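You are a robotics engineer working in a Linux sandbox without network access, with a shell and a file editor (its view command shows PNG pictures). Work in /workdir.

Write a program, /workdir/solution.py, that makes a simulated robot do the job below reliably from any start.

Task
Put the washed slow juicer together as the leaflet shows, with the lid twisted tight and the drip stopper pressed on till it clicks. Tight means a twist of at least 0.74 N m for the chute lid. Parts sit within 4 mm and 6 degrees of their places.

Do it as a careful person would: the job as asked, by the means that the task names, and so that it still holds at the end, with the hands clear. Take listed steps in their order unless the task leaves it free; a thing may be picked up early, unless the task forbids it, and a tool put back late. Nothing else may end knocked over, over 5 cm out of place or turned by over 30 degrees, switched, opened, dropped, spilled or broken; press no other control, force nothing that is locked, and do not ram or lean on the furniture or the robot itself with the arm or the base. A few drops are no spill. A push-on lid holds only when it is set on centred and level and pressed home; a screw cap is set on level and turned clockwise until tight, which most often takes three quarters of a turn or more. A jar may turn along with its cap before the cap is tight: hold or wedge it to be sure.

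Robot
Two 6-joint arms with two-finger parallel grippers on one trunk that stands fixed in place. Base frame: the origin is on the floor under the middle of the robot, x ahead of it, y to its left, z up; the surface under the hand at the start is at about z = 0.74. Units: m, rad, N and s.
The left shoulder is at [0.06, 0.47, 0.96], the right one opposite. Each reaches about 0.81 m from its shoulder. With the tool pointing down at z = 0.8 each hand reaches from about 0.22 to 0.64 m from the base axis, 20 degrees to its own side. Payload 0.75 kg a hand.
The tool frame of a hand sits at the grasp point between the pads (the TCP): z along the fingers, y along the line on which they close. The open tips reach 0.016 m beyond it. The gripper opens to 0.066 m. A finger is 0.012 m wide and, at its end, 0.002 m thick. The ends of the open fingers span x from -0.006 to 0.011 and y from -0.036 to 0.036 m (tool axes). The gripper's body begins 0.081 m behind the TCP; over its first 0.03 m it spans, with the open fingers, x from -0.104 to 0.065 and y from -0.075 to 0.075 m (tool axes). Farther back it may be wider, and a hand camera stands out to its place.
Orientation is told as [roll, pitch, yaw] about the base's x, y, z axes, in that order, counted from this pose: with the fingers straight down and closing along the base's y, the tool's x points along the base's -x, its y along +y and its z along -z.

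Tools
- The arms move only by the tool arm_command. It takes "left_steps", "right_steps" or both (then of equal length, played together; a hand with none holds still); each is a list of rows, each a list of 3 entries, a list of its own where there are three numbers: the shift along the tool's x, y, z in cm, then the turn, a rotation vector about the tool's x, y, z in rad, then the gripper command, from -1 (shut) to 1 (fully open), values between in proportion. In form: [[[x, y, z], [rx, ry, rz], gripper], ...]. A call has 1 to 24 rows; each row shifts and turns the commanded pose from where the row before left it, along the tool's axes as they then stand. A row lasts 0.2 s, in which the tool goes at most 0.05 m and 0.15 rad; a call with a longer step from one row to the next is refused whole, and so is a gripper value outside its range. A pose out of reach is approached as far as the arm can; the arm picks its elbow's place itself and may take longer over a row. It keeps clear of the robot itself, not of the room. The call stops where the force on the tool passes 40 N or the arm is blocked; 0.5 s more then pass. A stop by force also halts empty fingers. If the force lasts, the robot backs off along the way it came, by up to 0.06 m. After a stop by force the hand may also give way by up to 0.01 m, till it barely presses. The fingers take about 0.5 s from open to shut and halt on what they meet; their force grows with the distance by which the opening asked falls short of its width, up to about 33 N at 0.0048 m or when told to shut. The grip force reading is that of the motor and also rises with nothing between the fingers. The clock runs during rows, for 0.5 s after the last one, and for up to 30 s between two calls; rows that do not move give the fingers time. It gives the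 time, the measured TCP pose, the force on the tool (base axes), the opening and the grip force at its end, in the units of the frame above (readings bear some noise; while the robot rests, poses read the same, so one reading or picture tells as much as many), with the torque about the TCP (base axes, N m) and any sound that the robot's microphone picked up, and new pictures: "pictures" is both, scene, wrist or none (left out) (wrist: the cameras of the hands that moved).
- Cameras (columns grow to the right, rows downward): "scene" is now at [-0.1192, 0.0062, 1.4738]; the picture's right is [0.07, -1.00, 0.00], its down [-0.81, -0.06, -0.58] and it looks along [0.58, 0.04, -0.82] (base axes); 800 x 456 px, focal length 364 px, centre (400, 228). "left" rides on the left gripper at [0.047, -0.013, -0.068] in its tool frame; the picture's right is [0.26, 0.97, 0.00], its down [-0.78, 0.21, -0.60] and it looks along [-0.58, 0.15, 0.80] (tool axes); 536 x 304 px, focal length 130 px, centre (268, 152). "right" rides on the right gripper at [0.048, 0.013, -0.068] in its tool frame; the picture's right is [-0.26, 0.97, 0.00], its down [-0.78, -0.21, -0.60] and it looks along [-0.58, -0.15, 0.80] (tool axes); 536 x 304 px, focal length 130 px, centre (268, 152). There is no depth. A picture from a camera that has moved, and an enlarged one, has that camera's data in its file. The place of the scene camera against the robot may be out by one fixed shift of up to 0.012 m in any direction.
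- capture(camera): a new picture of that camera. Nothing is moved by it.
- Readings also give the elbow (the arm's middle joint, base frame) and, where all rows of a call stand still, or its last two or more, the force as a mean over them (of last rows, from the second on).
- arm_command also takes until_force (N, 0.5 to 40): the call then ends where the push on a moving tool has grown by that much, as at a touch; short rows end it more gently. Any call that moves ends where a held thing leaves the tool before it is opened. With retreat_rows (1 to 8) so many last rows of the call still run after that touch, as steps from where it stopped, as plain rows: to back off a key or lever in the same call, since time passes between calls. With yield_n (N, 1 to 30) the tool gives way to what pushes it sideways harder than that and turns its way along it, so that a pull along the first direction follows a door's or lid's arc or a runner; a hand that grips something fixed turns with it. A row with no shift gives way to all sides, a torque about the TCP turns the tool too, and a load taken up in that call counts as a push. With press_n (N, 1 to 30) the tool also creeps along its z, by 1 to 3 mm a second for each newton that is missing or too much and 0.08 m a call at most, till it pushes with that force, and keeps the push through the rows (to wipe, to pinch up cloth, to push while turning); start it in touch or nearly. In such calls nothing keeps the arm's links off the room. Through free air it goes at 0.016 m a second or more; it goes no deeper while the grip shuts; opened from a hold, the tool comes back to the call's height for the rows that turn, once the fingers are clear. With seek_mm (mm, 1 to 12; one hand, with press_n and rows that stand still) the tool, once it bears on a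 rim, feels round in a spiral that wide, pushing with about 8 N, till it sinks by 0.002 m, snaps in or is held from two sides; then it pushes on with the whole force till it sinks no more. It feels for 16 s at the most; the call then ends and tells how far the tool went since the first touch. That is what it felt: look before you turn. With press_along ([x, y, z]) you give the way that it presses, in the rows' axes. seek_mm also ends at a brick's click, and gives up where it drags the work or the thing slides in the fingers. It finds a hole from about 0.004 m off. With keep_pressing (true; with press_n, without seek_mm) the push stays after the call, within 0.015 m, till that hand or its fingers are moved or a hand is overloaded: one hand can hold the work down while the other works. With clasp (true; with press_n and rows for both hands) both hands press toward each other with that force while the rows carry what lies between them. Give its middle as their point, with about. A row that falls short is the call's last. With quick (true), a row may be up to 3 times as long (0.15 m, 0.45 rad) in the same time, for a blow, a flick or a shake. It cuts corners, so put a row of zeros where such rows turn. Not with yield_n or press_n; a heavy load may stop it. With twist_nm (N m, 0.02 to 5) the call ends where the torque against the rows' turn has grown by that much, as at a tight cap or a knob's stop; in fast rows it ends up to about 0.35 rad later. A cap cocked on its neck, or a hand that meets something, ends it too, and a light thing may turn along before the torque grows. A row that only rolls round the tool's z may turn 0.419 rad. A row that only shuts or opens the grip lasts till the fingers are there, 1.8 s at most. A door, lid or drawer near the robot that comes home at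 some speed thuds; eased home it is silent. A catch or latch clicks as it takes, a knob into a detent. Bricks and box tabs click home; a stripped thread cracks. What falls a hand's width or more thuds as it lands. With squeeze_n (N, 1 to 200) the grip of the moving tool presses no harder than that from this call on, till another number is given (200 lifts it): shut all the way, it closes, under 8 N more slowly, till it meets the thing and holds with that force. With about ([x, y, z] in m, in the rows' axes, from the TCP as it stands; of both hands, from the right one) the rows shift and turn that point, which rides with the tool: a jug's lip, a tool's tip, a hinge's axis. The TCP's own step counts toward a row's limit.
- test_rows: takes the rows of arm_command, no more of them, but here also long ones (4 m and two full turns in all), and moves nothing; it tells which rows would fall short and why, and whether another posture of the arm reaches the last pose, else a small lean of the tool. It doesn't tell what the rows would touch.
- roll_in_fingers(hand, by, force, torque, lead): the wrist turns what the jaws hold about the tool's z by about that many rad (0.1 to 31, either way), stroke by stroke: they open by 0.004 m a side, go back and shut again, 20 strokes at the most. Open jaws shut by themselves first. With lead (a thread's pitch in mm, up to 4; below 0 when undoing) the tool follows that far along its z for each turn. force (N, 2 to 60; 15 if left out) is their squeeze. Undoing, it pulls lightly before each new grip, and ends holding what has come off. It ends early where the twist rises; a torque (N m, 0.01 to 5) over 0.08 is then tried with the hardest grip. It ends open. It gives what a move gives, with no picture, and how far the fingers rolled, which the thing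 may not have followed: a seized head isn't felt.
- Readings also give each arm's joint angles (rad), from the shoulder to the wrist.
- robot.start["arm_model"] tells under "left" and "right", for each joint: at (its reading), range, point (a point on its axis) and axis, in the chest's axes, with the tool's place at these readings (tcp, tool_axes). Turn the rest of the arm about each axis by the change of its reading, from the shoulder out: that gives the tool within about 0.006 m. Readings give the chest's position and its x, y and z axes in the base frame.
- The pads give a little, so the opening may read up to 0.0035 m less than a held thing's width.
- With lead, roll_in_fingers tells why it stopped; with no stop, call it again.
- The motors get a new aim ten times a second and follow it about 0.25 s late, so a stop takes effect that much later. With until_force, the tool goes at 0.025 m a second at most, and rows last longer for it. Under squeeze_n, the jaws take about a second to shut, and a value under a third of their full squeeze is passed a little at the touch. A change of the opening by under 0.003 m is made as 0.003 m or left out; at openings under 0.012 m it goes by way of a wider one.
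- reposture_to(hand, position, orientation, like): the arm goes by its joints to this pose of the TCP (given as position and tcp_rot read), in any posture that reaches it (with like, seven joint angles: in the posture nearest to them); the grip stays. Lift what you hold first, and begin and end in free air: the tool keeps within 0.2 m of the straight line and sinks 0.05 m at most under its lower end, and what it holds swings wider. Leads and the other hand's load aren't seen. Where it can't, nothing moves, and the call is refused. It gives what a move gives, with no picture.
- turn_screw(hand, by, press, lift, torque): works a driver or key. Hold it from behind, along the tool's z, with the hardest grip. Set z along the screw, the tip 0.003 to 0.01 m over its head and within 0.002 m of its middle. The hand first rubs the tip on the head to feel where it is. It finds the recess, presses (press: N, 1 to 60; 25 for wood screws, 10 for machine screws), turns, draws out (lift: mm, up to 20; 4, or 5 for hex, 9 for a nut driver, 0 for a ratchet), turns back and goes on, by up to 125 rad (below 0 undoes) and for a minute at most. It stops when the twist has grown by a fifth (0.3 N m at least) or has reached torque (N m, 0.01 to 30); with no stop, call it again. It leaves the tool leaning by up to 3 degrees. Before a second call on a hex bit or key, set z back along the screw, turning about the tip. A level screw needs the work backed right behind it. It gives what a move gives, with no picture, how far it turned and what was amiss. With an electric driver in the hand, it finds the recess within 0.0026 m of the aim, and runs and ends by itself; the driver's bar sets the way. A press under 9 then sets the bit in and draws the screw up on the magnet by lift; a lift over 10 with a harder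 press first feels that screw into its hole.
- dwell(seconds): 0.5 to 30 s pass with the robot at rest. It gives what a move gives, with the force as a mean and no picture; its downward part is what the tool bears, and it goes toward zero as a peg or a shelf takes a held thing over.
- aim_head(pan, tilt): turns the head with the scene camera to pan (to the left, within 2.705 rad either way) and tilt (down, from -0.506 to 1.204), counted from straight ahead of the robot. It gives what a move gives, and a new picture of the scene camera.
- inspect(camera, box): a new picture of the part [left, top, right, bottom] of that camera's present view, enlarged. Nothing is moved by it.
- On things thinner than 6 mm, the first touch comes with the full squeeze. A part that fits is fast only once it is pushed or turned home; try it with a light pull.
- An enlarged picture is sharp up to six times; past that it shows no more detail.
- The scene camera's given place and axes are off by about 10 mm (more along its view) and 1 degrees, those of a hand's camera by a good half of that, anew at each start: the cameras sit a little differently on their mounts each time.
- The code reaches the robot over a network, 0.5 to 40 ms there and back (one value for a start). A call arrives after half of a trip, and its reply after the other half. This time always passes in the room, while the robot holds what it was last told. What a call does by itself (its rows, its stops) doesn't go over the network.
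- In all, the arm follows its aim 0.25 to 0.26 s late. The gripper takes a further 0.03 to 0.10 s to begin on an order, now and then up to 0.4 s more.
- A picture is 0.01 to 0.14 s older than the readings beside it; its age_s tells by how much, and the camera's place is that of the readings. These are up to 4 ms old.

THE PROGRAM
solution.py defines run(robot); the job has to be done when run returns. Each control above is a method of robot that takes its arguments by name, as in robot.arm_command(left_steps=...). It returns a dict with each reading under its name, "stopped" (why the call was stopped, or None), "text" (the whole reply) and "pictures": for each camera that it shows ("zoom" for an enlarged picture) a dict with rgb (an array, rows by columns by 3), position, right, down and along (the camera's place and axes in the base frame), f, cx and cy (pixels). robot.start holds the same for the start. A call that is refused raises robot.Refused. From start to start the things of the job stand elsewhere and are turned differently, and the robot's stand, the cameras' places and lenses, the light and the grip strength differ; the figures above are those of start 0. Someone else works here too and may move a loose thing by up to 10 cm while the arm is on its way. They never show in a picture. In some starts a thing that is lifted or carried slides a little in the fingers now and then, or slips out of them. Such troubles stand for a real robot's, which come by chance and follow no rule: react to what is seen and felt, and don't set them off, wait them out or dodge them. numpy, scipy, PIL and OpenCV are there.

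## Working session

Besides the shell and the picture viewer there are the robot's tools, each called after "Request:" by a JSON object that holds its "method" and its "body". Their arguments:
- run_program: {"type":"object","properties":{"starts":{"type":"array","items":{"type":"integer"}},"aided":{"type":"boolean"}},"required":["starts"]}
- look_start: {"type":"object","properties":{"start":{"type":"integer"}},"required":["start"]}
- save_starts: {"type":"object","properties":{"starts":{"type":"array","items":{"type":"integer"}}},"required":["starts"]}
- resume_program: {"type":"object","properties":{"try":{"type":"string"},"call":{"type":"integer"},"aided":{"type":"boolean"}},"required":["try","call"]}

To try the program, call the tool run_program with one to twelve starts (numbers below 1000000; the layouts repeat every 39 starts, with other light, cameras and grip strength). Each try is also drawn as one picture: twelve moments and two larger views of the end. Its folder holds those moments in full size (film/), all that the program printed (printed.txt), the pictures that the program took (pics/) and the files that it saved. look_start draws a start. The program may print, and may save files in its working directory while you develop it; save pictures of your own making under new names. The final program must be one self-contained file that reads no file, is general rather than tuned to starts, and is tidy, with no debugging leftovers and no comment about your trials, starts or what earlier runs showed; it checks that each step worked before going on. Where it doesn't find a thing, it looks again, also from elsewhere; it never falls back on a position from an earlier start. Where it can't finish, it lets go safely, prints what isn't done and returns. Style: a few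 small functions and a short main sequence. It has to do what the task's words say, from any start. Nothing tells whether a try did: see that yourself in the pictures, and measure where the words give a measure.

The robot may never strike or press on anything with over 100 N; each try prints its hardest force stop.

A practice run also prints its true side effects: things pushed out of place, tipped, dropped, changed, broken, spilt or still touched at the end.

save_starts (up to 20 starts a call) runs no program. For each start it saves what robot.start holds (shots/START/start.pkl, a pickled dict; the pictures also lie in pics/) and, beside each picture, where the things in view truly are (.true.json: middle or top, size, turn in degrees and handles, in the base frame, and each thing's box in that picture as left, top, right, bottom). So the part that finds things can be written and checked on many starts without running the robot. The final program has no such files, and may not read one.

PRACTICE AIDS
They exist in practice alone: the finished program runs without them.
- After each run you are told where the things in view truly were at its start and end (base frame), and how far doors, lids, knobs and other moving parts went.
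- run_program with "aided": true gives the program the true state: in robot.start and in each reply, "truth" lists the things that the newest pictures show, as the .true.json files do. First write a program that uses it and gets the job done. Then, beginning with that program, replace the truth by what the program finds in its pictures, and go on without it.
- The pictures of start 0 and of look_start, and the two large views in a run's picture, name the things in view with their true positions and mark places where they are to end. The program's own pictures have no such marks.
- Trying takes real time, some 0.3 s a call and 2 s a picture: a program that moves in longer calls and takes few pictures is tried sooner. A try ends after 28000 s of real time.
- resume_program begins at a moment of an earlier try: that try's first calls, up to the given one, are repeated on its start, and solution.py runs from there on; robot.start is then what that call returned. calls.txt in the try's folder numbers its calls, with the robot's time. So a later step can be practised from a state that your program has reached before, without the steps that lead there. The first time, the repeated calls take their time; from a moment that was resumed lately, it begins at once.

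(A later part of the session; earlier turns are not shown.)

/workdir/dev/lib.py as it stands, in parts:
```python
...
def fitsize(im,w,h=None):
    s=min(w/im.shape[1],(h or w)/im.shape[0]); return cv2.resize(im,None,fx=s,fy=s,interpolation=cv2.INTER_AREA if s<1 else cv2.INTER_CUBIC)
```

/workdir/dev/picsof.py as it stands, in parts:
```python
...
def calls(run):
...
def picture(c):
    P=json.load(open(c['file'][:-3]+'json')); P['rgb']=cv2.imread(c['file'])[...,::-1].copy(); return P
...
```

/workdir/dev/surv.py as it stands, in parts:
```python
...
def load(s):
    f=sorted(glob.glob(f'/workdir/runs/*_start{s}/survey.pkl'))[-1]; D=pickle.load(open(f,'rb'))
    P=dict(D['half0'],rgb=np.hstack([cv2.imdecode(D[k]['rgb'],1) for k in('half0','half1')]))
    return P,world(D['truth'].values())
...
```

```bash
cd /workdir && cat dev/hooks.py dev/picsof.py dev/main_drop.py dev/main_log.py dev/lib.py dev/build.py; cat src/e_arm.py
```

```text
# ---------------------------------------------------------------- development only
import os, pickle, sys, time, traceback
np.set_printoptions(precision=1, suppress=True, linewidth=200)
NAMES={'juicer motor base':'base','juice beaker':'beaker','pulp pot':'pot','froth sieve':'sieve','juicer drum':'drum','shaft seal':'seal','wiper cage':'cage','strainer basket':'basket','juicer auger':'auger','fruit hopper':'hopper','fruit pusher':'pusher','drip stopper':'stopper','chute lid':'lid'}
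OFF=dict(drum=(-.002,.0112,0),base=(0,.024,0))
class Traced:
    def __init__(s,robot):
        s.robot=robot; s.start=robot.start; s.Refused=robot.Refused; s.n=0; s.truth={}; s.t=0; s.cost=collections.Counter(); s.cnt=collections.Counter(); s.note(robot.start); s.f=open('log.txt','w'); s.raw=open('raw.txt','w')
    def note(s,r):
        s.t=r.get('time',s.t)
        for t in r.get('truth',[]):
            if t['name'] in NAMES: s.truth[NAMES[t['name']]]=t
    def __getattr__(s,k):
        def call(**a):
            t0=time.time(); r=getattr(s.robot,k)(**a); s.cost[k+a.get('camera','')]+=time.time()-t0; s.cnt[k+a.get('camera','')]+=1; s.n+=1; s.note(r); s.last=r
            print(s.n,k,{x:(y if 'steps' not in x else len(y)) for x,y in a.items()},'\n',r['text'],file=s.raw,flush=True)
            extra=[l for l in r['text'].split('\n') if l and not l.startswith(('time','left','right','chest','head pan'))]
            if k!='inspect' and extra: log('   !',k,' | '.join(extra)[:300])
            return r
        return call
def log(*a): print('%d %.0fs'%(TR.n,TR.t),*a,file=TR.f,flush=True)
def tr(name):
    t=TR.truth.get(name); return t and '%.0f %.0f z%.0f..%.0f t%s y%.0f'%(*np.array(t['centre'][:2])*1e3,*(np.array(t['foot_top_z'])-.74)*1e3,t['tilt'],t['yaw'])
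def est(p):
    return '%s %.1f %.1f z%.1f t%.1f y%.0f'%(p.name,*apply(p.T,np.r_[0,0,hull_of(p.name).middle[2]]-OFF.get(p.name,(0,0,0)))[:2]*1e3,(p.p[2]-.74)*1e3,lean_of(p.T)/DEG,yaw_of(p.T)/DEG)
def overlay(view,bodies):
    im=view.rgb.copy()
    for b in bodies:
        p,t=view.outline(b,bodies,7)
        if not len(p): continue
        uv=view.project(p); d=view.misses(uv,view.normals(p,t))[1]
        for (u,v),e in zip(uv,d): cv2.circle(im,(int(u*16),int(v*16)),14,(0,255,0) if e<1.3 else (255,0,255),-1,cv2.LINE_AA,4)
    return im
_fit=fit
def fit(sights,free,search=True):
    before={f:f.local for f in free}; t0=time.process_time(); shares,doubt=_fit(sights,free,search)
    if len(sights)<=3 and not QUIET and sights[0][0].size[0]<1000 and search:
        log('  fit',' '.join('%s:%.2f'%(b.name[:4] or 'f',v) for b,v in shares.items()),'|',' '.join('%s %s'%(f.name or 'hand',untwist(inv(before[f])@f.local)/([MM]*3+[DEG]*3)) for f in free),'%.1fs'%(time.process_time()-t0))
        ims=[overlay(v,b) for v,b in sights]; H=max(i.shape[0] for i in ims)
        im=np.hstack([cv2.resize(i,(i.shape[1]*H//i.shape[0],H)) for i in ims]); cv2.imwrite('fit%03d.jpg'%TR.n,im[...,::-1],[1,85])
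        for f in free:
            if f.name and TR.truth: log('     ',est(f),'| true',tr(f.name))
    return shares,doubt
QUIET=False
def _wrap(name):
    f=getattr(Arm,name)
    def g(self,*a,**k):
        n=TR.n; target=a[-1] if name=='glide' else a[0]
        try: return f(self,*a,**k)
        finally:
          d=target[:3,3]-self.hand.p
          if TR.n>n: log('  '+name,self.name[0],'x%d'%(TR.n-n),'miss',d*1e3,'%.1fdeg'%(np.linalg.norm(untwist(inv(self.hand.T)@target)[3:])/DEG),'F',np.array(self.reply[self.name+'_contact_force']),'Mz',self.reply[self.name+'_moment'][2],'w%.1f'%(self.width*1e3))
    setattr(Arm,name,g)
_wrap('glide'); _wrap('trim')
_plan=plan_move
def plan_move(rooms,name,*a):
    t0=time.process_time(); p=_plan(rooms,name,*a)
    log('PLAN',name,p and '%s lean %.0f flip %d pinch %d cost %.1f drop %.0f'%(p.arm.name,180-lean_of(p.hold.pose)/DEG,p.hold.pose[2,0]>0,p.hold.grip.radius>0,p.cost,p.drop),'%.1fs'%(time.process_time()-t0)); return p
def save_state(scene,tag):
    S=dict(n=TR.n,head=scene.head.local,lens={k:dict(v,rgb=np.broadcast_to(np.uint8(0),v['rgb'].shape[:2]+(0,))) for k,v in scene.lenses.items()},truth=TR.truth,parts={k:p.T for k,p in scene.parts.items()},parents={k:p.parent.name for k,p in scene.parts.items() if p.parent},
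      arms=[{k:getattr(a,k) for k in('error','doubt','lead','opening','q')}|dict(cam=a.camera.local) for a in scene.arms])
def load_state(robot,path):
    S=pickle.load(open(path,'rb')); robot.start=dict(robot.start,pictures=S['lens']); scene=Scene(robot); scene.head.local=S['head']; TR.truth={**S['truth'],**TR.truth}
    scene.parts={k:Frame(T,shape=SHAPES[k],name=k) for k,T in S['parts'].items()}
    for k,v in S.get('parents',{}).items(): scene.parts[k].attach(scene.parts[v])
    for a,d in zip(scene.arms,S['arms']):
        a.camera.local=d.pop('cam'); vars(a).update(d); a.pose_bodies()
    TR.n=S['n']; return scene
def true_pose(n):
    t=TR.truth[n]; return pose(np.r_[t['centre'][:2],.74])@spin(Z,t['yaw']*DEG)@pose(OFF.get(n,(0,0,0)))
def find_state(robot,tag=None):
    import glob
    q=np.r_[[Arm(types_ns(robot),n,k).q for n,k in(('left',1),('right',-1))]]
    best=min((np.abs(np.array([a['q'] for a in pickle.load(open(f,'rb'))['arms']])-q).max()-1e-9*int(f.split('/')[3][:3]),f) for f in glob.glob('/workdir/runs/*/state_%s.pkl'%(tag or '*')))
    log('state',best); return best[1]
def types_ns(robot):
    import types,pickle
    st=dict(robot.start); st['pictures']=pickle.load(open('/workdir/shots/0/start.pkl','rb'))['pictures']; return types.SimpleNamespace(start=st)

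def _trace(owner,name,show=lambda a,r:''):
    f=globals()[name] if owner is None else getattr(owner,name)
    def g(*a,**k):
        t0=time.process_time()
        try: r=f(*a,**k)
        except Exception as e:
            if not getattr(e,'logged',0): e.logged=1; log('TROUBLE in',name,type(e).__name__,e)
            raise
        log('-',name,show(a,r),'%.1fs'%(time.process_time()-t0)); return r
    globals().__setitem__(name,g) if owner is None else setattr(owner,name,g)
_trace(Scene,'find',lambda a,r:'%s %s %s | true %s'%(a[2],r,r and est(a[0].parts[a[2]]),tr(a[2])))
_mount=Scene.calibrate_mount
def _m(self,arm,views):
    global QUIET
    QUIET=True; g=arm.camera.local; _mount(self,arm,views); cv2.imwrite('mount_%s.jpg'%arm.name,np.hstack([overlay(v,arm.fingers) for v in views])[...,::-1]); QUIET=False; log('mount',arm.name,untwist(inv(g)@arm.camera.local)/([MM]*3+[DEG]*3))
Scene.calibrate_mount=_m
_trace(Scene,'lose',lambda a,r:a[1].name)
_trace(None,'plan_touch',lambda a,r:'%s lean %.0f cost %.1f'%(r.arm.name,180-lean_of(r.hold.pose)/DEG,r.cost))
_trace(None,'line_up',lambda a,r:'%s %s misfit %s'%(a[1].arm.held.name,a[3:],misfit(a[1].arm.held,a[2])))
_trace(None,'grasp',lambda a,r:'w%.1f g%s'%(a[0].width*1e3,a[0].reply[a[0].name+'_grip_force']))
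_trace(None,'take_stock',lambda a,r:'%s misfit %s | true %s | base %s true %s'%(a[1],misfit(a[0].parts[a[1]],a[0].seat(a[1])),tr(a[1]),est(a[0].parts['base']),tr('base')))
_trace(None,'turn_lid',lambda a,r:str(r))
for _n in 'pick_up set_down put_aside press_stopper tamp_seal twist_lid look_around clear_hands plan_part'.split(): _trace(None,_n)
def _travel(self,arm,target,f=Scene.travel):
    f(self,arm,target); log('  travel',arm.name[0],'miss %.0f'%(arm.miss(target)*1e3))
Scene.travel=_travel
def _bear(self,q,n,f=Arm.bear_down):
    f(self,q,n); log('  bear',n,'F',np.array(self.reply[self.name+'_contact_force']),'M',self.reply[self.name+'_moment'],'dz %.1f'%(1e3*(self.hand.p[2]-self.links(q)[2][2,3])))
Arm.bear_down=_bear
from lib import *
import json,re
def calls(run):
    "call number -> (kind, args text, readings dict, picture dict)"
    out={};cur=None
    for l in open(f'/workdir/runs/{run}/raw.txt'):
        m=re.match(r'(\d+) (\w+) (\{.*)',l)
        if m: cur=out[int(m.group(1))]=dict(kind=m.group(2),args=m.group(3)); continue
        m=re.match(r' ?([\w ]+): (\[.*\]|[-\d.]+)$',l.strip())
        if m and cur is not None: cur[m.group(1)]=json.loads(m.group(2))
    files=sorted(glob.glob(f'/workdir/runs/{run}/pics/*_zoom.png'),key=lambda f:int(os.path.basename(f).split('_')[0]))
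    ins=[n for n in out if out[n]['kind']=='inspect']
    assert len(files)==len(ins),(len(files),len(ins))
    for n,f in zip(ins,files): out[n]['file']=f
    return out
def picture(c):
    P=json.load(open(c['file'][:-3]+'json')); P['rgb']=cv2.imread(c['file'])[...,::-1].copy(); return P
def reading(C,n,hand):
    while hand+'_position' not in C[n]: n-=1
    r=C[n]; return pose(r[hand+'_position'],Rotation.from_euler('xyz',r[hand+'_tcp_rot']).as_matrix())@DOWN, r[hand+'_grip_width'], r[hand+'_grip_force']
class Squashed:
    def __init__(self, piece, factors): self.piece, self.factors, self.surface = piece, np.array(factors), piece.surface
    def edges(self, eye, spacing):
        points, tangents = self.piece.edges(eye / self.factors, spacing)
        return [p * self.factors for p in points], [unit(t * self.factors) for t in tangents]
    def hides(self, eye, points): return self.piece.hides(eye / self.factors, points / self.factors)
def vseat(self,name):
    on=PLACES[name].on; under=self.parts['base'].T if on=='base' else vseat(self,on)
    return pose(apply(under,np.array(PLACES[name].seat)*MM))@spin(Z,yaw_of(under))
def run(robot):
    global TR,QUIET,recover,fit_part
    TR=robot=Traced(robot); QUIET=True
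    rng=np.random.default_rng(int(abs(robot.start['left_position'][0])*1e4)); real=TR.truth['base']['centre'][1]>0.01
    try:
        scene=Scene(robot); survey(scene); _rec=recover; gone=[]
        recover=lambda s,v,n: n in gone or _rec(s,v,n)
        for name in PLACES:
            try:
                if real and name in('pot','beaker','sieve','drum'):
                    fit_part(scene,name); continue
                Scene.seat=vseat
                clear_hands(scene); part=take_stock(scene,name); plan,seat,place=plan_part(scene,part); pick_up(scene,part,plan); arm=plan.arm
                h=place.halts[0]; target=aim(plan,seat,max(h[0],plan.drop),h[1])
                others=[b for b in scene.bodies() if b not in (*arm.bodies,arm.held)]
                way=plan_way(Room(arm,others,max(.56,target[0,3],arm.hand.p[0],arm.held.p[0])+.12),arm.joints(target))
                Q=np.concatenate([np.linspace(a,b,2+int(np.abs(b-a).max()/.02)) for a,b in zip([arm.q,*way],way)]); k=int(rng.uniform(.1,1)*len(Q))
                arm.follow(Q[:k+1]); log('DROP',name,'share %.2f'%(k/len(Q)),est(part))
                arm.opening=min(OPEN,arm.width+.014); arm.follow(Q[k:k+4]); scene.lose(part); arm.held=None; gone.append(name)
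                arm.set_opening(arm.opening); clear_hands(scene); scene.overview(); save_state(scene,'drop_'+name); log('LANDED',name,tr(name))
                pickle.dump(part.T,open('last_%s.pkl'%name,'wb'))
            except (Trouble,robot.Refused) as e: log('TROUBLE',name,e)
    except Exception:
        log(traceback.format_exc()); print(traceback.format_exc()[-600:])
_run,_fit_part,_survey,_cal,_Scene=run,fit_part,survey,Scene.calibrate_head,Scene
def fit_part(scene,name):
    if TODO and name not in TODO or name in SKIP: return
    save_state(scene,name); _fit_part(scene,name); log('DONE',name,misfit(scene.parts[name],scene.seat(name)),'| true',tr(name))
def cal(scene):
    global QUIET
    log('found',list(scene.parts)); h=scene.head.local; _cal(scene); QUIET=False; log('head',untwist(inv(h)@scene.head.local)/([MM]*3+[DEG]*3))
    for p in scene.parts.values(): log(est(p),'| true',tr(p.name))
Scene.calibrate_head=cal
SKIP=[]
def run(robot):
    global TR,QUIET,Scene,survey
    TR=robot=Traced(robot); QUIET=not RESUME
    try:
        if RESUME:
            path=find_state(robot,RESUME); scene=load_state(robot,path); Scene=lambda r:scene; survey=lambda s:None
            SKIP.extend(list(PLACES)[:list(PLACES).index(RESUME)])
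        _run(robot)
        if robot.start.get('truth'): robot.inspect(camera='scene',box=[250,80,560,257]); log('END',' | '.join(n+' '+str(tr(n)) for n in SHAPES))
        log('cpu %.0f'%time.process_time())
    except Exception:
        log(traceback.format_exc()); print(traceback.format_exc()[-600:])
import sys,pickle,glob,os,time; sys.path.insert(0,'/workdir/dev')
from show import sheet
import util
for _f in sorted(glob.glob('/workdir/src/*.py')): exec(compile(open(_f).read(),_f,'exec'))
np.set_printoptions(precision=2,suppress=True,linewidth=170)
def camT(P):
    R=np.c_[P['right'],P['down'],P['along']]; u,_,v=np.linalg.svd(R); return pose(P['position'],u@v)
def overlay(view,bodies,k=1,crop=True,pad=25,step=5):
    im=cv2.resize(view.rgb,None,fx=k,fy=k,interpolation=cv2.INTER_CUBIC); U=[]
    for b in bodies:
        p,t=view.outline(b,bodies,step)
        if not len(p): continue
        uv=view.project(p); d=view.misses(uv,view.normals(p,t))[1]; U.append(uv)
        for (u,v),e in zip(uv,d): cv2.circle(im,(int(((u+.5)*k-.5)*16),int(((v+.5)*k-.5)*16)),10,(0,255,0) if e<1.3 else (255,0,255),-1,cv2.LINE_AA,4)
    if crop and U:
        U=np.concatenate(U)*k; a=np.maximum(U.min(0)-pad,0).astype(int); b=(U.max(0)+pad).astype(int); im=im[a[1]:b[1],a[0]:b[0]]
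    return np.ascontiguousarray(im)
def fitsize(im,w,h=None):
    s=min(w/im.shape[1],(h or w)/im.shape[0]); return cv2.resize(im,None,fx=s,fy=s,interpolation=cv2.INTER_AREA if s<1 else cv2.INTER_CUBIC)
import sys,glob
# build.py [main-file [resume-state [parts,...]]]
a=sys.argv[1:]
s='\n\n'.join(open(f).read().rstrip('\n')+'\n' for f in sorted(glob.glob('/workdir/src/*.py')))
if a:
    s+='\n\n'+open('/workdir/dev/hooks.py').read()+'\nRESUME=%r\nTODO=%r\n'%(a[1] if len(a)>1 and a[1]!='-' else None,a[2].split(',') if len(a)>2 else None)+open('/workdir/dev/%s.py'%a[0]).read()
open('/workdir/solution.py','w').write(s); compile(s,'s','exec')
# ---------------------------------------------------------------- the arms

ELBOW, FOREARM, HAND = np.array([0.05955, 0, 0.3]), 0.3, 0.1998
REACH = 0.597  # of the wrist from the shoulder
LOWEST = np.array([-2.9, -1.7, 0.1, -2.95, 0.25, -2.95])  # joint angles that plans keep within
HIGHEST = np.array([2.9, 1.17, 2.75, 2.95, 2.1, 2.95])
SLACK = np.array([5.2, 11, 7.5, 1.5, 1.5, 3.5]) * 1e-3  # how far friction holds each joint behind its aim
MISREAD = np.r_[np.array([1, 0.8, 1.2, 1.6, 2.2, 2.2]) * DEG, 0.01, 0.01, 0.004]  # joints, then the shoulder's place
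WANDER = np.array([0.15, 0.25, 0.3, 0.5, 0.5, 0.5]) * DEG  # the share of it that changes with the posture
STIFFNESS = np.array([170, 210, 205, 30, 82, 18])  # of the joints, in N m a radian
DOWN = np.diag([-1.0, 1, -1, 1])
OPEN = 66 * MM


class Trouble(Exception):
    """A step did not go as planned."""


class Stopped(Trouble):
    """The robot ended a move early."""


class Arm:
    """One arm. Its joints read a little wrong; by how much is learnt from what the cameras see."""

    def __init__(self, robot, name, side):
        self.robot, self.name, self.side = robot, name, side
        self.shoulder = np.array([0.06, 0.47 * side, 0.96])
        self.error = np.zeros(15)
        self.doubt = np.diag(np.r_[WANDER, MISREAD] ** 2)
        self.upper, self.fore = (Frame(shape=shape) for shape in LINK_SHAPES)
        self.hand = Frame(shape=hand_shape(side))
        self.fingers = [Frame(parent=self.hand, shape=finger_shape(s)) for s in (1, -1)]
        self.bodies = [self.upper, self.fore, self.hand, *self.fingers]
        self.lead, self.opening, self.q, self.held, self.hold = np.zeros(6), OPEN, None, None, None
        self.heard = ""
        self.read(robot.start)
        self.camera = Frame(inv(self.reading) @ camera_pose(robot.start["pictures"][name]), self.hand)

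    def links(self, q, error=None):
        """Poses of upper arm, forearm and tool at these joint readings."""
        error = self.error if error is None else error
        q = np.moveaxis(q + error[:6] + error[6:12], -1, 0)
        upper = pose(self.shoulder + error[12:]) @ spin(Z, q[0]) @ spin(Y, q[1])
        fore = upper @ pose(ELBOW) @ spin(Y, q[2])
        return upper, fore, fore @ pose(FOREARM * UP) @ spin(Z, q[3]) @ spin(Y, q[4]) @ spin(Z, q[5]) @ pose(HAND * UP)

    def wrist(self, T):
        return T[..., :3, 3] - HAND * T[..., :3, 2] - self.shoulder - self.error[12:]

    def joints(self, T, error=None):
        """Joint readings that put the tool at these poses, or as near as it gets."""
        error = self.error if error is None else error
        x, y, z = np.moveaxis(self.wrist(T) + self.error[12:] - error[12:], -1, 0)
        upper, crook = np.linalg.norm(ELBOW), math.atan2(ELBOW[0], ELBOW[2])
        bend = np.arccos(np.clip((x * x + y * y + z * z - upper ** 2 - FOREARM ** 2) / (2 * upper * FOREARM), -1, 1))
        pitch = np.arctan2(np.hypot(x, y), z) - np.arctan2(FOREARM * np.sin(bend), upper + FOREARM * np.cos(bend))
        M = spin(Y, -pitch - bend) @ spin(Z, -np.arctan2(y, x)) @ T
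        q = [np.arctan2(y, x), pitch - crook, bend + crook, np.arctan2(M[..., 1, 2], M[..., 0, 2]),
             np.arccos(np.clip(M[..., 2, 2], -1, 1)), np.arctan2(M[..., 2, 1], -M[..., 2, 0])]
        return np.stack(q, -1) - error[:6] - error[6:12]

    def strain(self, T):
        """How awkward these tool poses are; infinite where the arm cannot take them."""
        q, spare = self.joints(T), REACH - np.linalg.norm(self.wrist(T), axis=-1)
        margin = np.minimum(q - LOWEST, HIGHEST - q).min(-1)
        cost = 3 * np.maximum(1 - spare / 0.02, 0) ** 2 + 3 * np.maximum(1 - margin / 0.25, 0) ** 2
        return np.where((spare > 0) & (margin > 0), cost + 0.15 * (q[..., [3, 5]] ** 2).sum(-1), np.inf)

    def read(self, reply):
        rotation = Rotation.from_euler("xyz", reply[self.name + "_tcp_rot"]).as_matrix()
        self.reading = pose(reply[self.name + "_position"], rotation) @ DOWN
        self.width, self.reply = reply[self.name + "_grip_width"], reply
        self.heard += reply["text"].partition("heard:")[2]
        q = self.joints(self.reading, np.zeros(15))
        keep = 1 if self.q is None else math.exp(-np.linalg.norm(q - self.q) / 1.5)
        fade = np.r_[np.full(6, keep), np.ones(9)]
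        self.q, self.error = q, self.error * fade
        self.doubt = self.doubt * np.outer(fade, fade) + np.diag(np.r_[(1 - keep ** 2) * WANDER ** 2, np.zeros(9)])
        self.pose_bodies()

    def pose_bodies(self):
        self.upper.local, self.fore.local, self.hand.local = self.links(self.q)
        for finger, side in zip(self.fingers, (1, -1)):
            finger.local = pose((0, side * self.width / 2, 0))

    def sensitivity(self):
        """How the tool's pose, in its own axes, depends on each of the errors."""
        back = inv(self.links(self.q)[2])
        return np.array([untwist(back @ self.links(self.q, self.error + d)[2]) for d in np.eye(15) * 1e-4]).T * 1e4

    def hand_doubt(self):
        H = self.sensitivity()
        return H @ self.doubt @ H.T + spread(0.4, 0.15)

    def learn(self, doubt_left):
        """The hand's frame has been fitted to pictures: take that into the errors."""
        H, before = self.sensitivity(), self.hand_doubt()
        seen = self.hand.local
        gain = self.doubt @ H.T @ np.linalg.inv(before)
        self.error = self.error + gain @ untwist(inv(self.links(self.q)[2]) @ seen)
        self.doubt = self.doubt - gain @ (before - doubt_left) @ gain.T
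        self.error[:6] += wrap(self.joints(seen) - self.q)
        self.pose_bodies()

    def command(self, aims, **options):
        """Send the rows that lead from each aim (joint readings) to the next."""
        grip = float(np.clip(2 * self.opening / OPEN - 1, -1, 1))
        poses, rows = self.links(np.array(aims), np.zeros(15))[2], []
        for A, B in zip(poses, poses[1:]):
            count = 1 + int((np.linalg.norm(untwist(inv(A) @ B).reshape(2, 3), axis=1) / [0.049, 0.148]).max())
            for k in range(count):
                step = untwist(inv(between(A, B, k / count)) @ between(A, B, (k + 1) / count)).round(7)
                rows.append([(100 * step[:3]).tolist(), step[3:].tolist(), grip])
        for first in range(0, len(rows), 24):
            self.read(self.robot.arm_command(**{self.name + "_steps": rows[first:first + 24]}, **options))
            if self.reply["stopped"]:
                self.lead = np.zeros(6)
                raise Stopped(f"the {self.name} arm was stopped: {self.reply['stopped']}")
        self.lead = aims[-1] - self.q

    def relax(self):
        self.command([self.q + self.lead, self.q])

    def set_opening(self, opening, **options):
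        self.opening = opening
        self.command([self.q + self.lead] * 3, **options)

    def give(self, q):
        """How far beyond these readings the joints are aimed for each newton that the fingertips push down."""
        tips = (self.links(q[..., None, :] + 1e-4 * np.eye(7, 6))[2] @ [0.004, 0, 0.016, 1])[..., 2]
        return (tips[..., 6:] - tips[..., :6]) * 1e4 / STIFFNESS

    def bear_down(self, q, newtons):
        aim = q + newtons * self.give(q)
        self.command([*np.linspace(self.q + self.lead, aim, 6), aim])

    def follow(self, way, pace=1.0, touching=False, push=0, **options):
        """Move through joint readings, each aim leading its joint by what friction holds it back."""
        way = np.concatenate([[self.q], *(np.linspace(a, b, 2 + int(np.abs(b - a).max() / 0.03))[1:]
                                          for a, b in zip([self.q, *way], way))])
        poses = self.links(way)[2]
        moves = np.array([untwist(inv(A) @ B) for A, B in zip(poses, poses[1:])]).reshape(-1, 2, 3)
        effort = np.c_[np.linalg.norm(moves, axis=2) / [0.042, 0.13], np.abs(np.diff(way, axis=0)) / 0.2].max(1)
        effort = np.r_[0, np.cumsum(effort / pace + 1e-9)]
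        calls = math.ceil(effort[-1] / 21)
        count = math.ceil(effort[-1] / calls + min(effort[-1], 2))
        speed = np.minimum(3, np.minimum(np.arange(count, 0, -1), np.arange(count) + 1))
        for call in range(calls):
            marks = (call + np.r_[0, np.cumsum(speed)] / speed.sum()) * effort[-1] / calls
            stops = np.array([np.interp(marks, effort, joint) for joint in way.T]).T
            leads = SLACK * np.clip(np.diff(stops, axis=0) / 2e-4, -1, 1)
            self.command([self.q + self.lead, *(stops[1:] + leads + push * self.give(stops[1:]))], **options)
            if not touching:
                expected = np.where(np.abs(leads[-1]) == SLACK, leads[-1], self.lead.clip(-SLACK, SLACK))
                self.lead += (expected - self.lead) * min(0.3 + 0.05 * effort[-1] * pace, 0.8)
        if not touching and self.miss(poses[-1]) > 0.025:
            self.relax()
            raise Trouble(f"something holds the {self.name} arm back")

    def weights(self):
        """What counts in a miss of the tool: the foot of a held part, and sideways more than up or down."""
        foot = self.held.local[:3, 3] if self.held else np.zeros(3)
        shift = np.diag([1, 1, 0.6]) @ self.hand.T[:3, :3] @ np.c_[np.eye(3), np.cross(np.eye(3), foot).T]
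        return np.r_[shift, 0.04 * np.eye(6)[3:]]

    def miss(self, target):
        return np.linalg.norm(self.weights() @ untwist(inv(self.hand.T) @ target))

    def trim(self, target, within, tries=4, **options):
        """Correct a small miss. The big joints move in jerks, so they are used only where it pays."""
        for _ in range(tries):
            if self.miss(target) < within:
                break
            J, d = self.weights() @ self.sensitivity()[:, :6], self.weights() @ untwist(inv(self.hand.T) @ target)
            choices = []
            for big in itertools.product((0, 1), repeat=3):
                used = J * [*big, 1, 1, 1]
                step = np.linalg.solve(used.T @ used + 0.012 ** 2 * np.eye(6), used.T @ d)
                step /= max(1, np.abs(step).max() / 0.08)
                choices.append((np.sum((J @ step - d) ** 2) + sum(big) * 0.8 * MM ** 2, step))
            self.follow([self.q + min(choices, key=lambda choice: choice[0])[1]], 0.5, **options)
        return self.miss(target) < within

    def glide(self, *targets, pace=0.5, **options):
        """Move the tool in straight lines through poses."""
        way = self.joints(np.array([between(A, B, share) for A, B in zip((self.hand.T, *targets), targets)
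                                    for share in np.linspace(0, 1, 5)[1:]]))
        if np.abs(np.diff([self.q, *way], axis=0)).max() > 0.6:
            raise Trouble(f"the {self.name} arm has no straight way there")
        self.follow(way, pace, **options)
```

```bash
cd /workdir && cat dev/look7.py; cat dev/fake.py; sed -n 1,96p src/a_geom.py | grep -n "^def \|^class " ; grep -n "LANDED" runs/021_start*/log.txt | awk '{print $1,$4,$5,$6,$7,$8}' | sed 's/runs.021_start//; s/.log.txt:[0-9]*:[0-9]*//' | column -c 200
```

```text
from picsof import *
C=calls('020_start7')
im=np.hstack([picture(C[n])['rgb'] for n in (92,93)]); im0=np.hstack([picture(C[n])['rgb'] for n in (4,5)])
print([ (n,C[n]['args'][:70]) for n in range(1,7)])
d=np.abs(cv2.GaussianBlur(im.astype(np.float32),(0,0),1.5)-cv2.GaussianBlur(im0.astype(np.float32),(0,0),1.5)).max(2)
print(np.percentile(d,[10,50,75,90,95,99]))
cv2.imwrite('/workdir/view/l7.png',np.vstack([im[...,::-1],np.repeat((d*6).clip(0,255).astype(np.uint8)[...,None],3,2)]))
# runs solution.py against a kinematic stand-in (no pictures) to catch plain errors
import sys,pickle,json,types,os; sys.path.insert(0,'/workdir/dev'); import util, numpy as np
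from scipy.spatial.transform import Rotation as Rot
os.makedirs('/tmp/fake'+sys.argv[1],exist_ok=True); os.chdir('/tmp/fake'+sys.argv[1])
G={}; exec(compile(open('/workdir/solution.py').read(),'solution.py','exec'),G)
class Robot:
    Refused=ValueError
    def __init__(s,st):
        s.start=pickle.load(open(f'/workdir/shots/{st}/start.pkl','rb')); s.start['truth']=json.load(open(f'/workdir/shots/{st}/pics/000_scene.true.json'))['things']
        s.r={k:v for k,v in s.start.items() if k not in('pictures',)}; s.start['text']='';s.r.update(text='',stopped=None); s.w=0; s.A={}; s.cmd={}
    def arm_command(s,**k):
        for h in('left','right'):
            if h+'_steps' in k:
                A=s.A.setdefault(h,G['Arm'](s,h,1 if h=='left' else -1)); p,R=s.cmd.get(h) or util.pose(s.r,h); assert len(k[h+'_steps'])<=24
                for d,v,g in k[h+'_steps']:
                    assert np.linalg.norm(d)<=5 and np.linalg.norm(v)<=.15,(d,v)
                    p=p+R@np.array(d)/100; R=R@util.rv2R(v); s.r['time']+=.2
                    aim=A.joints(G['pose'](p,R)); A.q=A.q.clip(aim-G['SLACK'],aim+G['SLACK'])
                s.cmd[h]=p,R; T=A.links(A.q)[2]; p,R=T[:3,3],T[:3,:3]
                s.r[h+'_position']=p; s.r[h+'_tcp_rot']=Rot.from_matrix(R@util.D).as_euler('xyz'); s.r[h+'_grip_width']=max((g+1)*.033,s.w if g==-1 else 0)
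        s.r['time']+=.5
        s.r['text']='heard: snap'
        s.r['stopped']=None
        if 'twist_nm' in k:
            s.tw=getattr(s,'tw',0)+1; s.r['stopped']='twist' if s.tw>2 else None
        if s.r['stopped']: s.cmd={}
        return dict(s.r)
    def aim_head(s,**k): return dict(s.r,pictures=s.start['pictures'])
    def inspect(s,camera,box): return dict(s.r,pictures={'zoom':s.start['pictures'][camera]})
for st in sys.argv[1:]:
    rb=Robot(st)
    G['fit']=G['_fit']=lambda sights,free,search=True:(G['collections'].defaultdict(lambda:1.,{G['Frame']():1.}),np.eye(6*len(free))*1e-6)
    G['View'].find_edges=lambda s,w=0:None; G['overlay']=lambda v,b:v.rgb
    G['Scene'].orient=lambda s,p:None; G['shows']=lambda s,p:True; G['has_gone']=lambda v,p:False
    def fa(scene):
        for n in G['SHAPES']: scene.parts[n]=G['Frame'](G['true_pose'](n),shape=G['SHAPES'][n],name=n)
    G['Scene'].find_all=fa
    g=G.setdefault('_grasp',G['grasp'])
    def grasp(arm,part): rb.w=arm.hold.grip.width/1e3; g(arm,part)
    G['grasp']=grasp
    G['run'](rb); print(st,'time',round(rb.r['time']),'calls',G['TR'].n,[l.strip() for l in open('log.txt') if 'TROUBLE' in l])
10:def turn(vector):
14:def turn_vector(R):
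18:def spin(axis, angle):
27:def pose(p=(0, 0, 0), R=np.eye(3)):
33:def inv(T):
37:def apply(T, points):
41:def twist(d):
45:def untwist(T):
49:def shifted(T, by):
53:def unit(v):
57:def wrap(a):
61:def yaw_of(T):
65:def lean_of(T):
69:def between(A, B, share):
73:def spread(mm, degrees):
78:class Frame:bash: column: command not found
```

```bash
cd /workdir && for s in 0 3 6 8 10 12 13 15 17 18; do echo "== $s: $(grep LANDED runs/021_start$s/log.txt | awk '{printf "%s %s,%s %s %s; ",$4,$5,$6,$7,$8}')"; done; python3 - <<'E'
import pickle
S=pickle.load(open('/workdir/runs/021_start0/state_drop_pusher.pkl','rb'))
print(S['truth']['pusher']); print(S['parts'].keys(), S['n'])
E
```

```text
== 0: pot 421,-157 z0..85 t0; beaker 369,28 z9..111 t15; sieve 271,-39 z0..26 t180; drum 409,348 z0..80 t180; stopper 329,88 z0..18 t180; seal 416,63 z9..36 t26; cage 531,382 z0..66 t0; basket 481,167 z0..68 t0; auger 720,-442 z-20..80 t98; lid 474,6 z110..217 t12; hopper 629,-194 z0..46 t180; pusher 276,71 z-18..64 t81; 
== 3: stopper 259,324 z0..18 t180; seal 343,268 z0..10 t180; cage 562,256 z0..66 t0; basket 435,398 z0..68 t0; auger 505,-262 z-2..93 t14; lid 479,-171 z0..75 t0; hopper 370,-231 z0..46 t0; pusher 482,6 z126..218 t0; 
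== 6: pot 431,-110 z12..97 t0; beaker 427,25 z11..107 t11; sieve 334,-145 z0..26 t180; drum 467,120 z-7..98 t7; stopper 423,27 z16..40 t12; cage 600,250 z-7..131 t129; basket 300,235 z0..68 t0; auger 514,-88 z110..202 t89; lid 533,-164 z-46..128 t123; hopper 343,-193 z-30..93 t38; pusher 503,-243 z-18..63 t81; 
== 8: stopper 384,196 z-3..24 t90; cage 490,184 z0..66 t0; basket 536,226 z66..134 t0; auger 545,-170 z-27..87 t98; lid 418,-202 z-50..134 t124; pusher 261,-165 z-14..60 t81; 
== 10: stopper 362,195 z0..18 t0; seal 524,17 z126..136 t0; cage 496,356 z0..66 t0; basket 520,36 z200..268 t0; auger 479,-351 z-27..87 t98; lid 632,-255 z0..75 t0; hopper 852,-165 z0..46 t0; pusher 370,-445 z-15..61 t81; 
== 12: pot 393,-146 z18..103 t0; beaker 330,-23 z-1..59 t90; sieve 314,-120 z0..26 t0; drum 244,232 z-39..170 t56; stopper 420,22 z12..30 t0; seal 377,-82 z6..49 t96; cage 581,199 z0..66 t180; basket 339,403 z0..68 t0; auger 544,-370 z0..76 t0; lid 493,-77 z116..262 t26; hopper 454,-239 z0..46 t180; pusher 484,-205 z125..222 t4; 
== 13: pot 251,-421 z0..85 t0; beaker 467,-112 z-12..70 t90; sieve 367,72 z12..38 t0; drum 386,125 z-9..115 t15; stopper 390,215 z0..18 t0; seal 482,145 z-6..33 t90; cage 494,371 z-19..123 t85; basket 540,299 z0..68 t0; auger 568,-302 z0..76 t0; lid 493,-202 z0..75 t0; hopper 464,-302 z0..46 t0; pusher 248,-61 z-18..64 t81; 
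== 15: pot 364,-161 z85..170 t0; beaker 219,93 z-11..69 t90; sieve 296,-31 z-8..49 t24; drum 304,175 z-5..94 t175; stopper 310,249 z0..18 t0; cage 520,330 z0..66 t0; basket 349,386 z-25..117 t86; auger 437,2 z132..208 t0; hopper 559,-173 z-1..66 t169; pusher 314,-358 z-17..63 t81; 
== 17: pot 422,-296 z0..85 t0; sieve 376,-35 z12..38 t0; drum 470,-35 z120..200 t0; stopper 434,69 z11..36 t166; cage 607,364 z0..66 t0; basket 470,331 z0..68 t0; auger 648,-292 z-25..87 t98; lid 223,-214 z-72..119 t79; hopper 496,-252 z0..46 t0; pusher 413,-244 z-18..64 t81; 
== 18: stopper 416,207 z0..18 t180; seal 511,92 z120..159 t90; cage 453,248 z-16..120 t85; basket 335,269 z0..68 t0; auger 503,-86 z0..76 t0; lid 659,-119 z0..75 t0; hopper 452,-233 z0..46 t0; pusher 311,47 z-10..57 t81; 
{'name': 'fruit pusher', 'centre': [0.276, 0.071, 0.763], 'size': [0.048, 0.048, 0.092], 'yaw': 37.0, 'tilt': 81, 'foot_top_z': [0.722, 0.804]}
dict_keys(['base']) 300
```

```bash
cd /workdir && grep -n -B14 -A3 "TROUBLE" runs/021_start15/log.txt | grep -A20 -B16 "lid" | cut -c1-200 | tail -50; echo; grep -n -B12 -A2 "missed the seal" runs/021_start8/log.txt | cut -c1-200 | head -24
```

```text
147-158 220s - clear_hands  0.0s
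148-160 220s - find seal False False | true 241 185 z0..10 t0 y-63 0.5s
149-160 220s - find seal False False | true 241 185 z0..10 t0 y-63 2.2s
150-161 220s   fit seal:0.73 | seal [ 0.1 -0.1 -0.  -0.   0.  -0. ] 0.1s
151-161 220s       seal 258.1 191.2 z-0.0 t0.0 y-0 | true 241 185 z0..10 t0 y-63
152-161 220s - find seal True seal 258.1 191.2 z-0.0 t0.0 y-0 | true 241 185 z0..10 t0 y-63 0.7s
153-162 220s   fit base:0.82 | base [ 0.  0.  0. -0.  0.  0.] 0.3s
154-162 220s       base 430.7 8.5 z0.0 t0.0 y-93 | true 413 2 z0..182 t0 y-93
155-162 220s - take_stock seal misfit [ 269.  -125.5    0. ] | true 241 185 z0..10 t0 y-63 | base base 430.7 8.5 z0.0 t0.0 y-93 true 413 2 z0..182 t0 y-93 4.8s
156-162 220s PLAN seal left lean 18 flip 1 pinch 0 cost 1.9 drop 0 0.1s
157-162 220s - plan_part  0.1s
158-163 230s    ! arm_command stops so far: 1, the hardest at 47 N | stopped in row 15 (left hand): the force on the tool passed its limit at 47 N (the readings are from after the stop); the commanded
159:163 230s TROUBLE in pick_up Stopped the left arm was stopped: stopped in row 15 (left hand): the force on the tool passed its limit at 47 N (the readings are from after the stop); the commanded po
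160:163 230s TROUBLE seal the left arm was stopped: stopped in row 15 (left hand): the force on the tool passed its limit at 47 N (the readings are from after the stop); the commanded pose is now the 
161-164 231s    ! arm_command stops so far: 1, the hardest at 47 N
162-165 232s    ! arm_command stops so far: 1, the hardest at 47 N
163-165 232s   glide l x1 miss [ 2.3 -0.3  1.9] 0.4deg F [ 0.4 -0.1 -4.7] Mz -0.09 w54.2
--
285-241 317s    ! arm_command stops so far: 1, the hardest at 47 N
286-241 317s   travel r miss 6
287-243 317s   fit lid:0.92 f:0.65 | hand [-0.2 -0.2 -0.5  0.  -0.1  0.4] lid [ 0.1 -0.  -0.1  0.  -0.  -0. ] 0.3s
288-243 317s       lid 543.3 -235.5 z-0.1 t0.0 y-0 | true 525 -242 z0..75 t0 y59
289-245 317s   fit lid:0.94 f:0.70 | hand [ 0.1  0.8  0.1 -0.2  0.1 -0.1] lid [ 0.1 -0.  -0.1 -0.  -0.  -0. ] 0.3s
290-245 317s       lid 543.4 -235.6 z-0.2 t0.0 y-0 | true 525 -242 z0..75 t0 y59
291-246 320s    ! arm_command stops so far: 1, the hardest at 47 N
292-246 320s   glide r x1 miss [1.4 2.2 1.2] 0.2deg F [-6.6 -4.   3.6] Mz 0.0 w65.9
293-247 321s    ! arm_command stops so far: 1, the hardest at 47 N
294-247 321s   trim r x1 miss [-0.2 -0.8  0.7] 0.9deg F [ 3.   1.6 -0.3] Mz -0.09 w65.9
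295-248 322s    ! arm_command stops so far: 1, the hardest at 47 N
296-248 322s - grasp w50.3 g32.8 0.0s
297-249 324s    ! arm_command stops so far: 1, the hardest at 47 N | stopped in row 4 (right hand): the held thing left the tool; the commanded pose is now the measured one
298-249 324s   glide r x1 miss [ 0.3 -1.8  2.9] 0.6deg F [-1.  -0.1  0.2] Mz -0.09 w0.0
299:249 324s TROUBLE in pick_up Stopped the right arm was stopped: stopped in row 4 (right hand): the held thing left the tool; the commanded pose is now the measured one
300:249 324s TROUBLE lid the right arm was stopped: stopped in row 4 (right hand): the held thing left the tool; the commanded pose is now the measured one
301-250 325s    ! arm_command stops so far: 1, the hardest at 47 N
302-250 325s - lose lid 0.0s
303-251 326s    ! arm_command stops so far: 1, the hardest at 47 N

207-218 268s       base 487.8 17.1 z0.0 t0.0 y-90 | true 494 23 z0..182 t0 y-90
208-218 268s       drum 501.6 13.9 z121.5 t0.0 y-90 | true 508 20 z120..200 t0 y-90
209-218 268s - take_stock seal misfit [ 352.8 -125.5    0. ] | true 296 297 z0..10 t0 y-135 | base base 487.8 17.1 z0.0 t0.0 y-90 true 494 23 z0..182 t0 y-90 1.8s
210-218 268s PLAN seal left lean 22 flip 1 pinch 0 cost 14.6 drop 33 4.4s
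211-218 268s - plan_part  4.5s
212-219 278s   travel l miss 3
213-221 278s   fit seal:0.98 f:1.00 f:0.98 | hand [-0.2  0.2 -0.6 -0.2  0.1 -0.2] seal [ 0. -0. -0.  0.  0.  0.] 0.3s
214-221 278s       seal 291.3 292.3 z-0.0 t0.0 y0 | true 296 297 z0..10 t0 y-135
215-223 278s   fit seal:0.97 f:1.00 f:0.98 | hand [ 0.3 -0.2  0.6  0.1  0.1 -0. ] seal [ 0.  0. -0.  0.  0.  0.] 0.3s
216-223 278s       seal 291.3 292.4 z-0.0 t0.0 y0 | true 296 297 z0..10 t0 y-135
217-224 281s   glide l x1 miss [ 0.2 -1.  -0.3] 0.2deg F [ 2.2 -0.8  2.7] Mz 0.06 w50.5
218-225 282s   trim l x1 miss [ 0.7  0.1 -0.2] 0.4deg F [-2.6  2.   0.9] Mz 0.04 w50.5
219:226 286s TROUBLE in grasp Trouble the fingers missed the seal
220:226 286s TROUBLE seal the fingers missed the seal
221-228 289s   glide l x1 miss [ 0.3 -1.3  1.3] 0.6deg F [-1.2  0.3 -4.4] Mz 0.06 w33.1
222-229 292s   travel l miss 3
```

```bash
cd /workdir && awk '/^225 /,/^228 /' runs/021_start8/raw.txt | grep -v "^right\|chest\|head\|joint\|elbow" | cut -c1-250; ls runs/021_start8/fit22*; sed -n 303,345p runs/021_start15/log.txt | grep -v "stops so far: 1, the hardest at 47 N$" | cut -c1-220
```

```text
225 arm_command {'left_steps': 1} 
 time: 282.1
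left_position: [0.2995, 0.2935, 0.7578]
left_tcp_rot: [0.012, 0.37, -0.602]
left_contact_force: [-2.6, 2.0, 0.9]
left_moment: [0.0, -0.11, 0.04]
left_grip_width: 0.0505
left_grip_force: 0.0
226 arm_command {'left_steps': 2, 'squeeze_n': 6} 
 time: 286.0
left_position: [0.3, 0.2933, 0.7577]
left_tcp_rot: [0.012, 0.369, -0.602]
left_contact_force: [1.2, -0.3, -1.1]
left_mean force: [-0.18, 0.0, -0.62]
left_moment: [0.0, 0.06, -0.07]
left_grip_width: 0.0
left_grip_force: 12.5
227 arm_command {'left_steps': 2} 
 time: 287.1
left_position: [0.3, 0.2937, 0.7578]
left_tcp_rot: [0.012, 0.367, -0.604]
left_contact_force: [1.2, 0.4, -1.2]
left_mean force: [1.31, -0.73, -0.92]
left_moment: [0.01, 0.09, 0.0]
left_grip_width: 0.0331
left_grip_force: 0.1
228 arm_command {'left_steps': 5} 
runs/021_start8/fit221.jpg
runs/021_start8/fit223.jpg
252 328s   glide r x1 miss [-0.4  1.8  2. ] 0.5deg F [ 7.6  4.2 -3.9] Mz 0.01 w59.3
253 332s   travel r miss 2
253 332s - clear_hands  0.3s
256 332s   fit lid:0.95 | lid [ 0.3 -0.1 -0.   0.   0.  -0. ] 0.2s
256 332s       lid 516.1 -237.8 z-0.0 t0.0 y-0 | true 498 -244 z0..75 t0 y71
256 332s - find lid True lid 516.1 -237.8 z-0.0 t0.0 y-0 | true 498 -244 z0..75 t0 y71 0.9s
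257 332s   fit base:0.72 | base [-0. -0.  0. -0.  0.  0.] 0.2s
257 332s       base 430.7 8.3 z0.0 t0.0 y-92 | true 413 2 z0..182 t0 y-93
257 332s - take_stock hopper misfit [ 484.7 -250.3    0. ] | true 483 -481 z0..46 t0 y16 | base base 430.7 8.3 z0.0 t0.0 y-92 true 413 2 z0..182 t0 y-93 2.4s
257 332s PLAN hopper right lean 35 flip 0 pinch 1 cost 3.0 drop 0 0.1s
257 332s - plan_part  0.2s
258 338s   travel r miss 3
260 338s   fit hopp:0.97 f:1.00 f:0.91 | hand [-0.2  1.4  0.9 -0.3 -0.1 -0.2] hopper [-0.1  0.   0.1 -0.  -0.   0. ] 0.3s
260 338s       hopper 501.1 -475.2 z0.1 t0.0 y0 | true 483 -481 z0..46 t0 y16
262 338s   fit hopp:0.96 f:1.00 f:0.86 | hand [-0.1 -0.3  0.1  0.1 -0.1 -0. ] hopper [-0.1  0.1  0.1 -0.  -0.   0. ] 0.3s
262 338s       hopper 501.0 -475.1 z0.2 t0.0 y0 | true 483 -481 z0..46 t0 y16
263 341s   glide r x1 miss [-0.7 -0.8  0.4] 0.4deg F [-2.4  0.6  2.9] Mz 0.03 w23.0
264 342s - grasp w3.9 g33.1 0.0s
265 343s   glide r x1 miss [ 0.2 -0.3  2.1] 0.3deg F [-1.3  0.8 -5.3] Mz -0.03 w3.9
267 343s   fit hopp:0.95 f:0.98 f:0.75 | hand [ 0.2  0.3  0.1 -0.2  0.   0. ] hopper [ 1.8 -0.5 -0.4 -0.6 -0.7 -0. ] 0.4s
267 343s       hopper 501.8 -475.0 z37.7 t0.7 y0 | true 483 -481 z37..85 t1 y15
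267 343s - pick_up  2.7s
268 348s DROP hopper share 0.82 hopper 500.6 -75.2 z215.4 t6.9 y-3
269 348s - lose hopper 0.0s
272 352s   glide r x1 miss [ 0.6  1.1 -2.2] 0.3deg F [-11.1 -10.3  -6.6] Mz 0.04 w21.1
273 356s   travel r miss 4
273 356s - clear_hands  0.2s
275 356s STATE drop_hopper {'arm_command': '130:432s', 'aim_head': '1:4s', 'inspectscene': '106:267s', 'inspectleft': '23:41s', 'inspectright': '15:26s'} cpu 135 mem 242824
275 356s LANDED hopper 559 -173 z-1..66 t169 y42
275 356s - clear_hands  0.0s
```

```bash
cd /workdir && sed -n 222,232p runs/021_start8/log.txt | cut -c1-200; python3 - <<'E'
import sys; sys.path.insert(0,'/workdir/dev')
from picsof import *
C=calls('021_start8')
ims=[]
for n in (222,223,230,231):
    if 'file' in C[n]: print(n,C[n]['args'][:100]); ims.append(fitsize(picture(C[n])['rgb'],700,400))
a=cv2.imread('/workdir/runs/021_start8/fit223.jpg')[...,::-1]
H=400
row=np.hstack([cv2.resize(i,(i.shape[1]*H//i.shape[0],H)) for i in ims[2:]])
a=cv2.resize(a,(row.shape[1],a.shape[0]*row.shape[1]//a.shape[1]))
cv2.imwrite('/workdir/view/s8.png',np.vstack([a,row])[...,::-1])
E
```

```text
229 292s   travel l miss 3
229 292s - clear_hands  0.1s
231 292s - lose seal 0.0s
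232 292s   fit seal:0.99 | seal [ 0.1 -0.1 -0.  -0.   0.  -0. ] 0.1s
232 292s       seal 272.7 339.7 z-0.0 t0.0 y-0 | true 277 345 z0..10 t0 y-135
232 292s - find seal True seal 272.7 339.7 z-0.0 t0.0 y-0 | true 277 345 z0..10 t0 y-135 0.4s
233 292s   fit base:0.66 drum:0.68 | base [-0.  0.  0. -0.  0.  0.] drum [-0.1  0.1 -0.1  0.   0.1  0.1] 0.5s
233 292s       base 487.8 17.1 z0.0 t0.0 y-90 | true 494 23 z0..182 t0 y-90
233 292s       drum 501.7 13.9 z121.4 t0.1 y-90 | true 508 20 z120..200 t0 y-90
233 292s - take_stock cage misfit [ 477.9 -125.5    0. ] | true 512 501 z0..66 t0 y-89 | base base 487.8 17.1 z0.0 t0.0 y-90 true 494 23 z0..182 t0 y-90 2.2s
233 292s PLAN cage left lean 28 flip 0 pinch 1 cost 10.5 drop 23 5.4s
222 {'camera': 'left', 'box': [180.36325349737058, 78.11642549361966, 359.0299201640372, 179.44975882695
223 {'camera': 'scene', 'box': [218.51550661848816, 234.085897855717, 351.84883995182145, 310.0858978557
230 {'camera': 'scene', 'box': [0, 114.0, 400.0, 342.0]} 
231 {'camera': 'scene', 'box': [400.0, 114.0, 800.0, 342.0]} 
```

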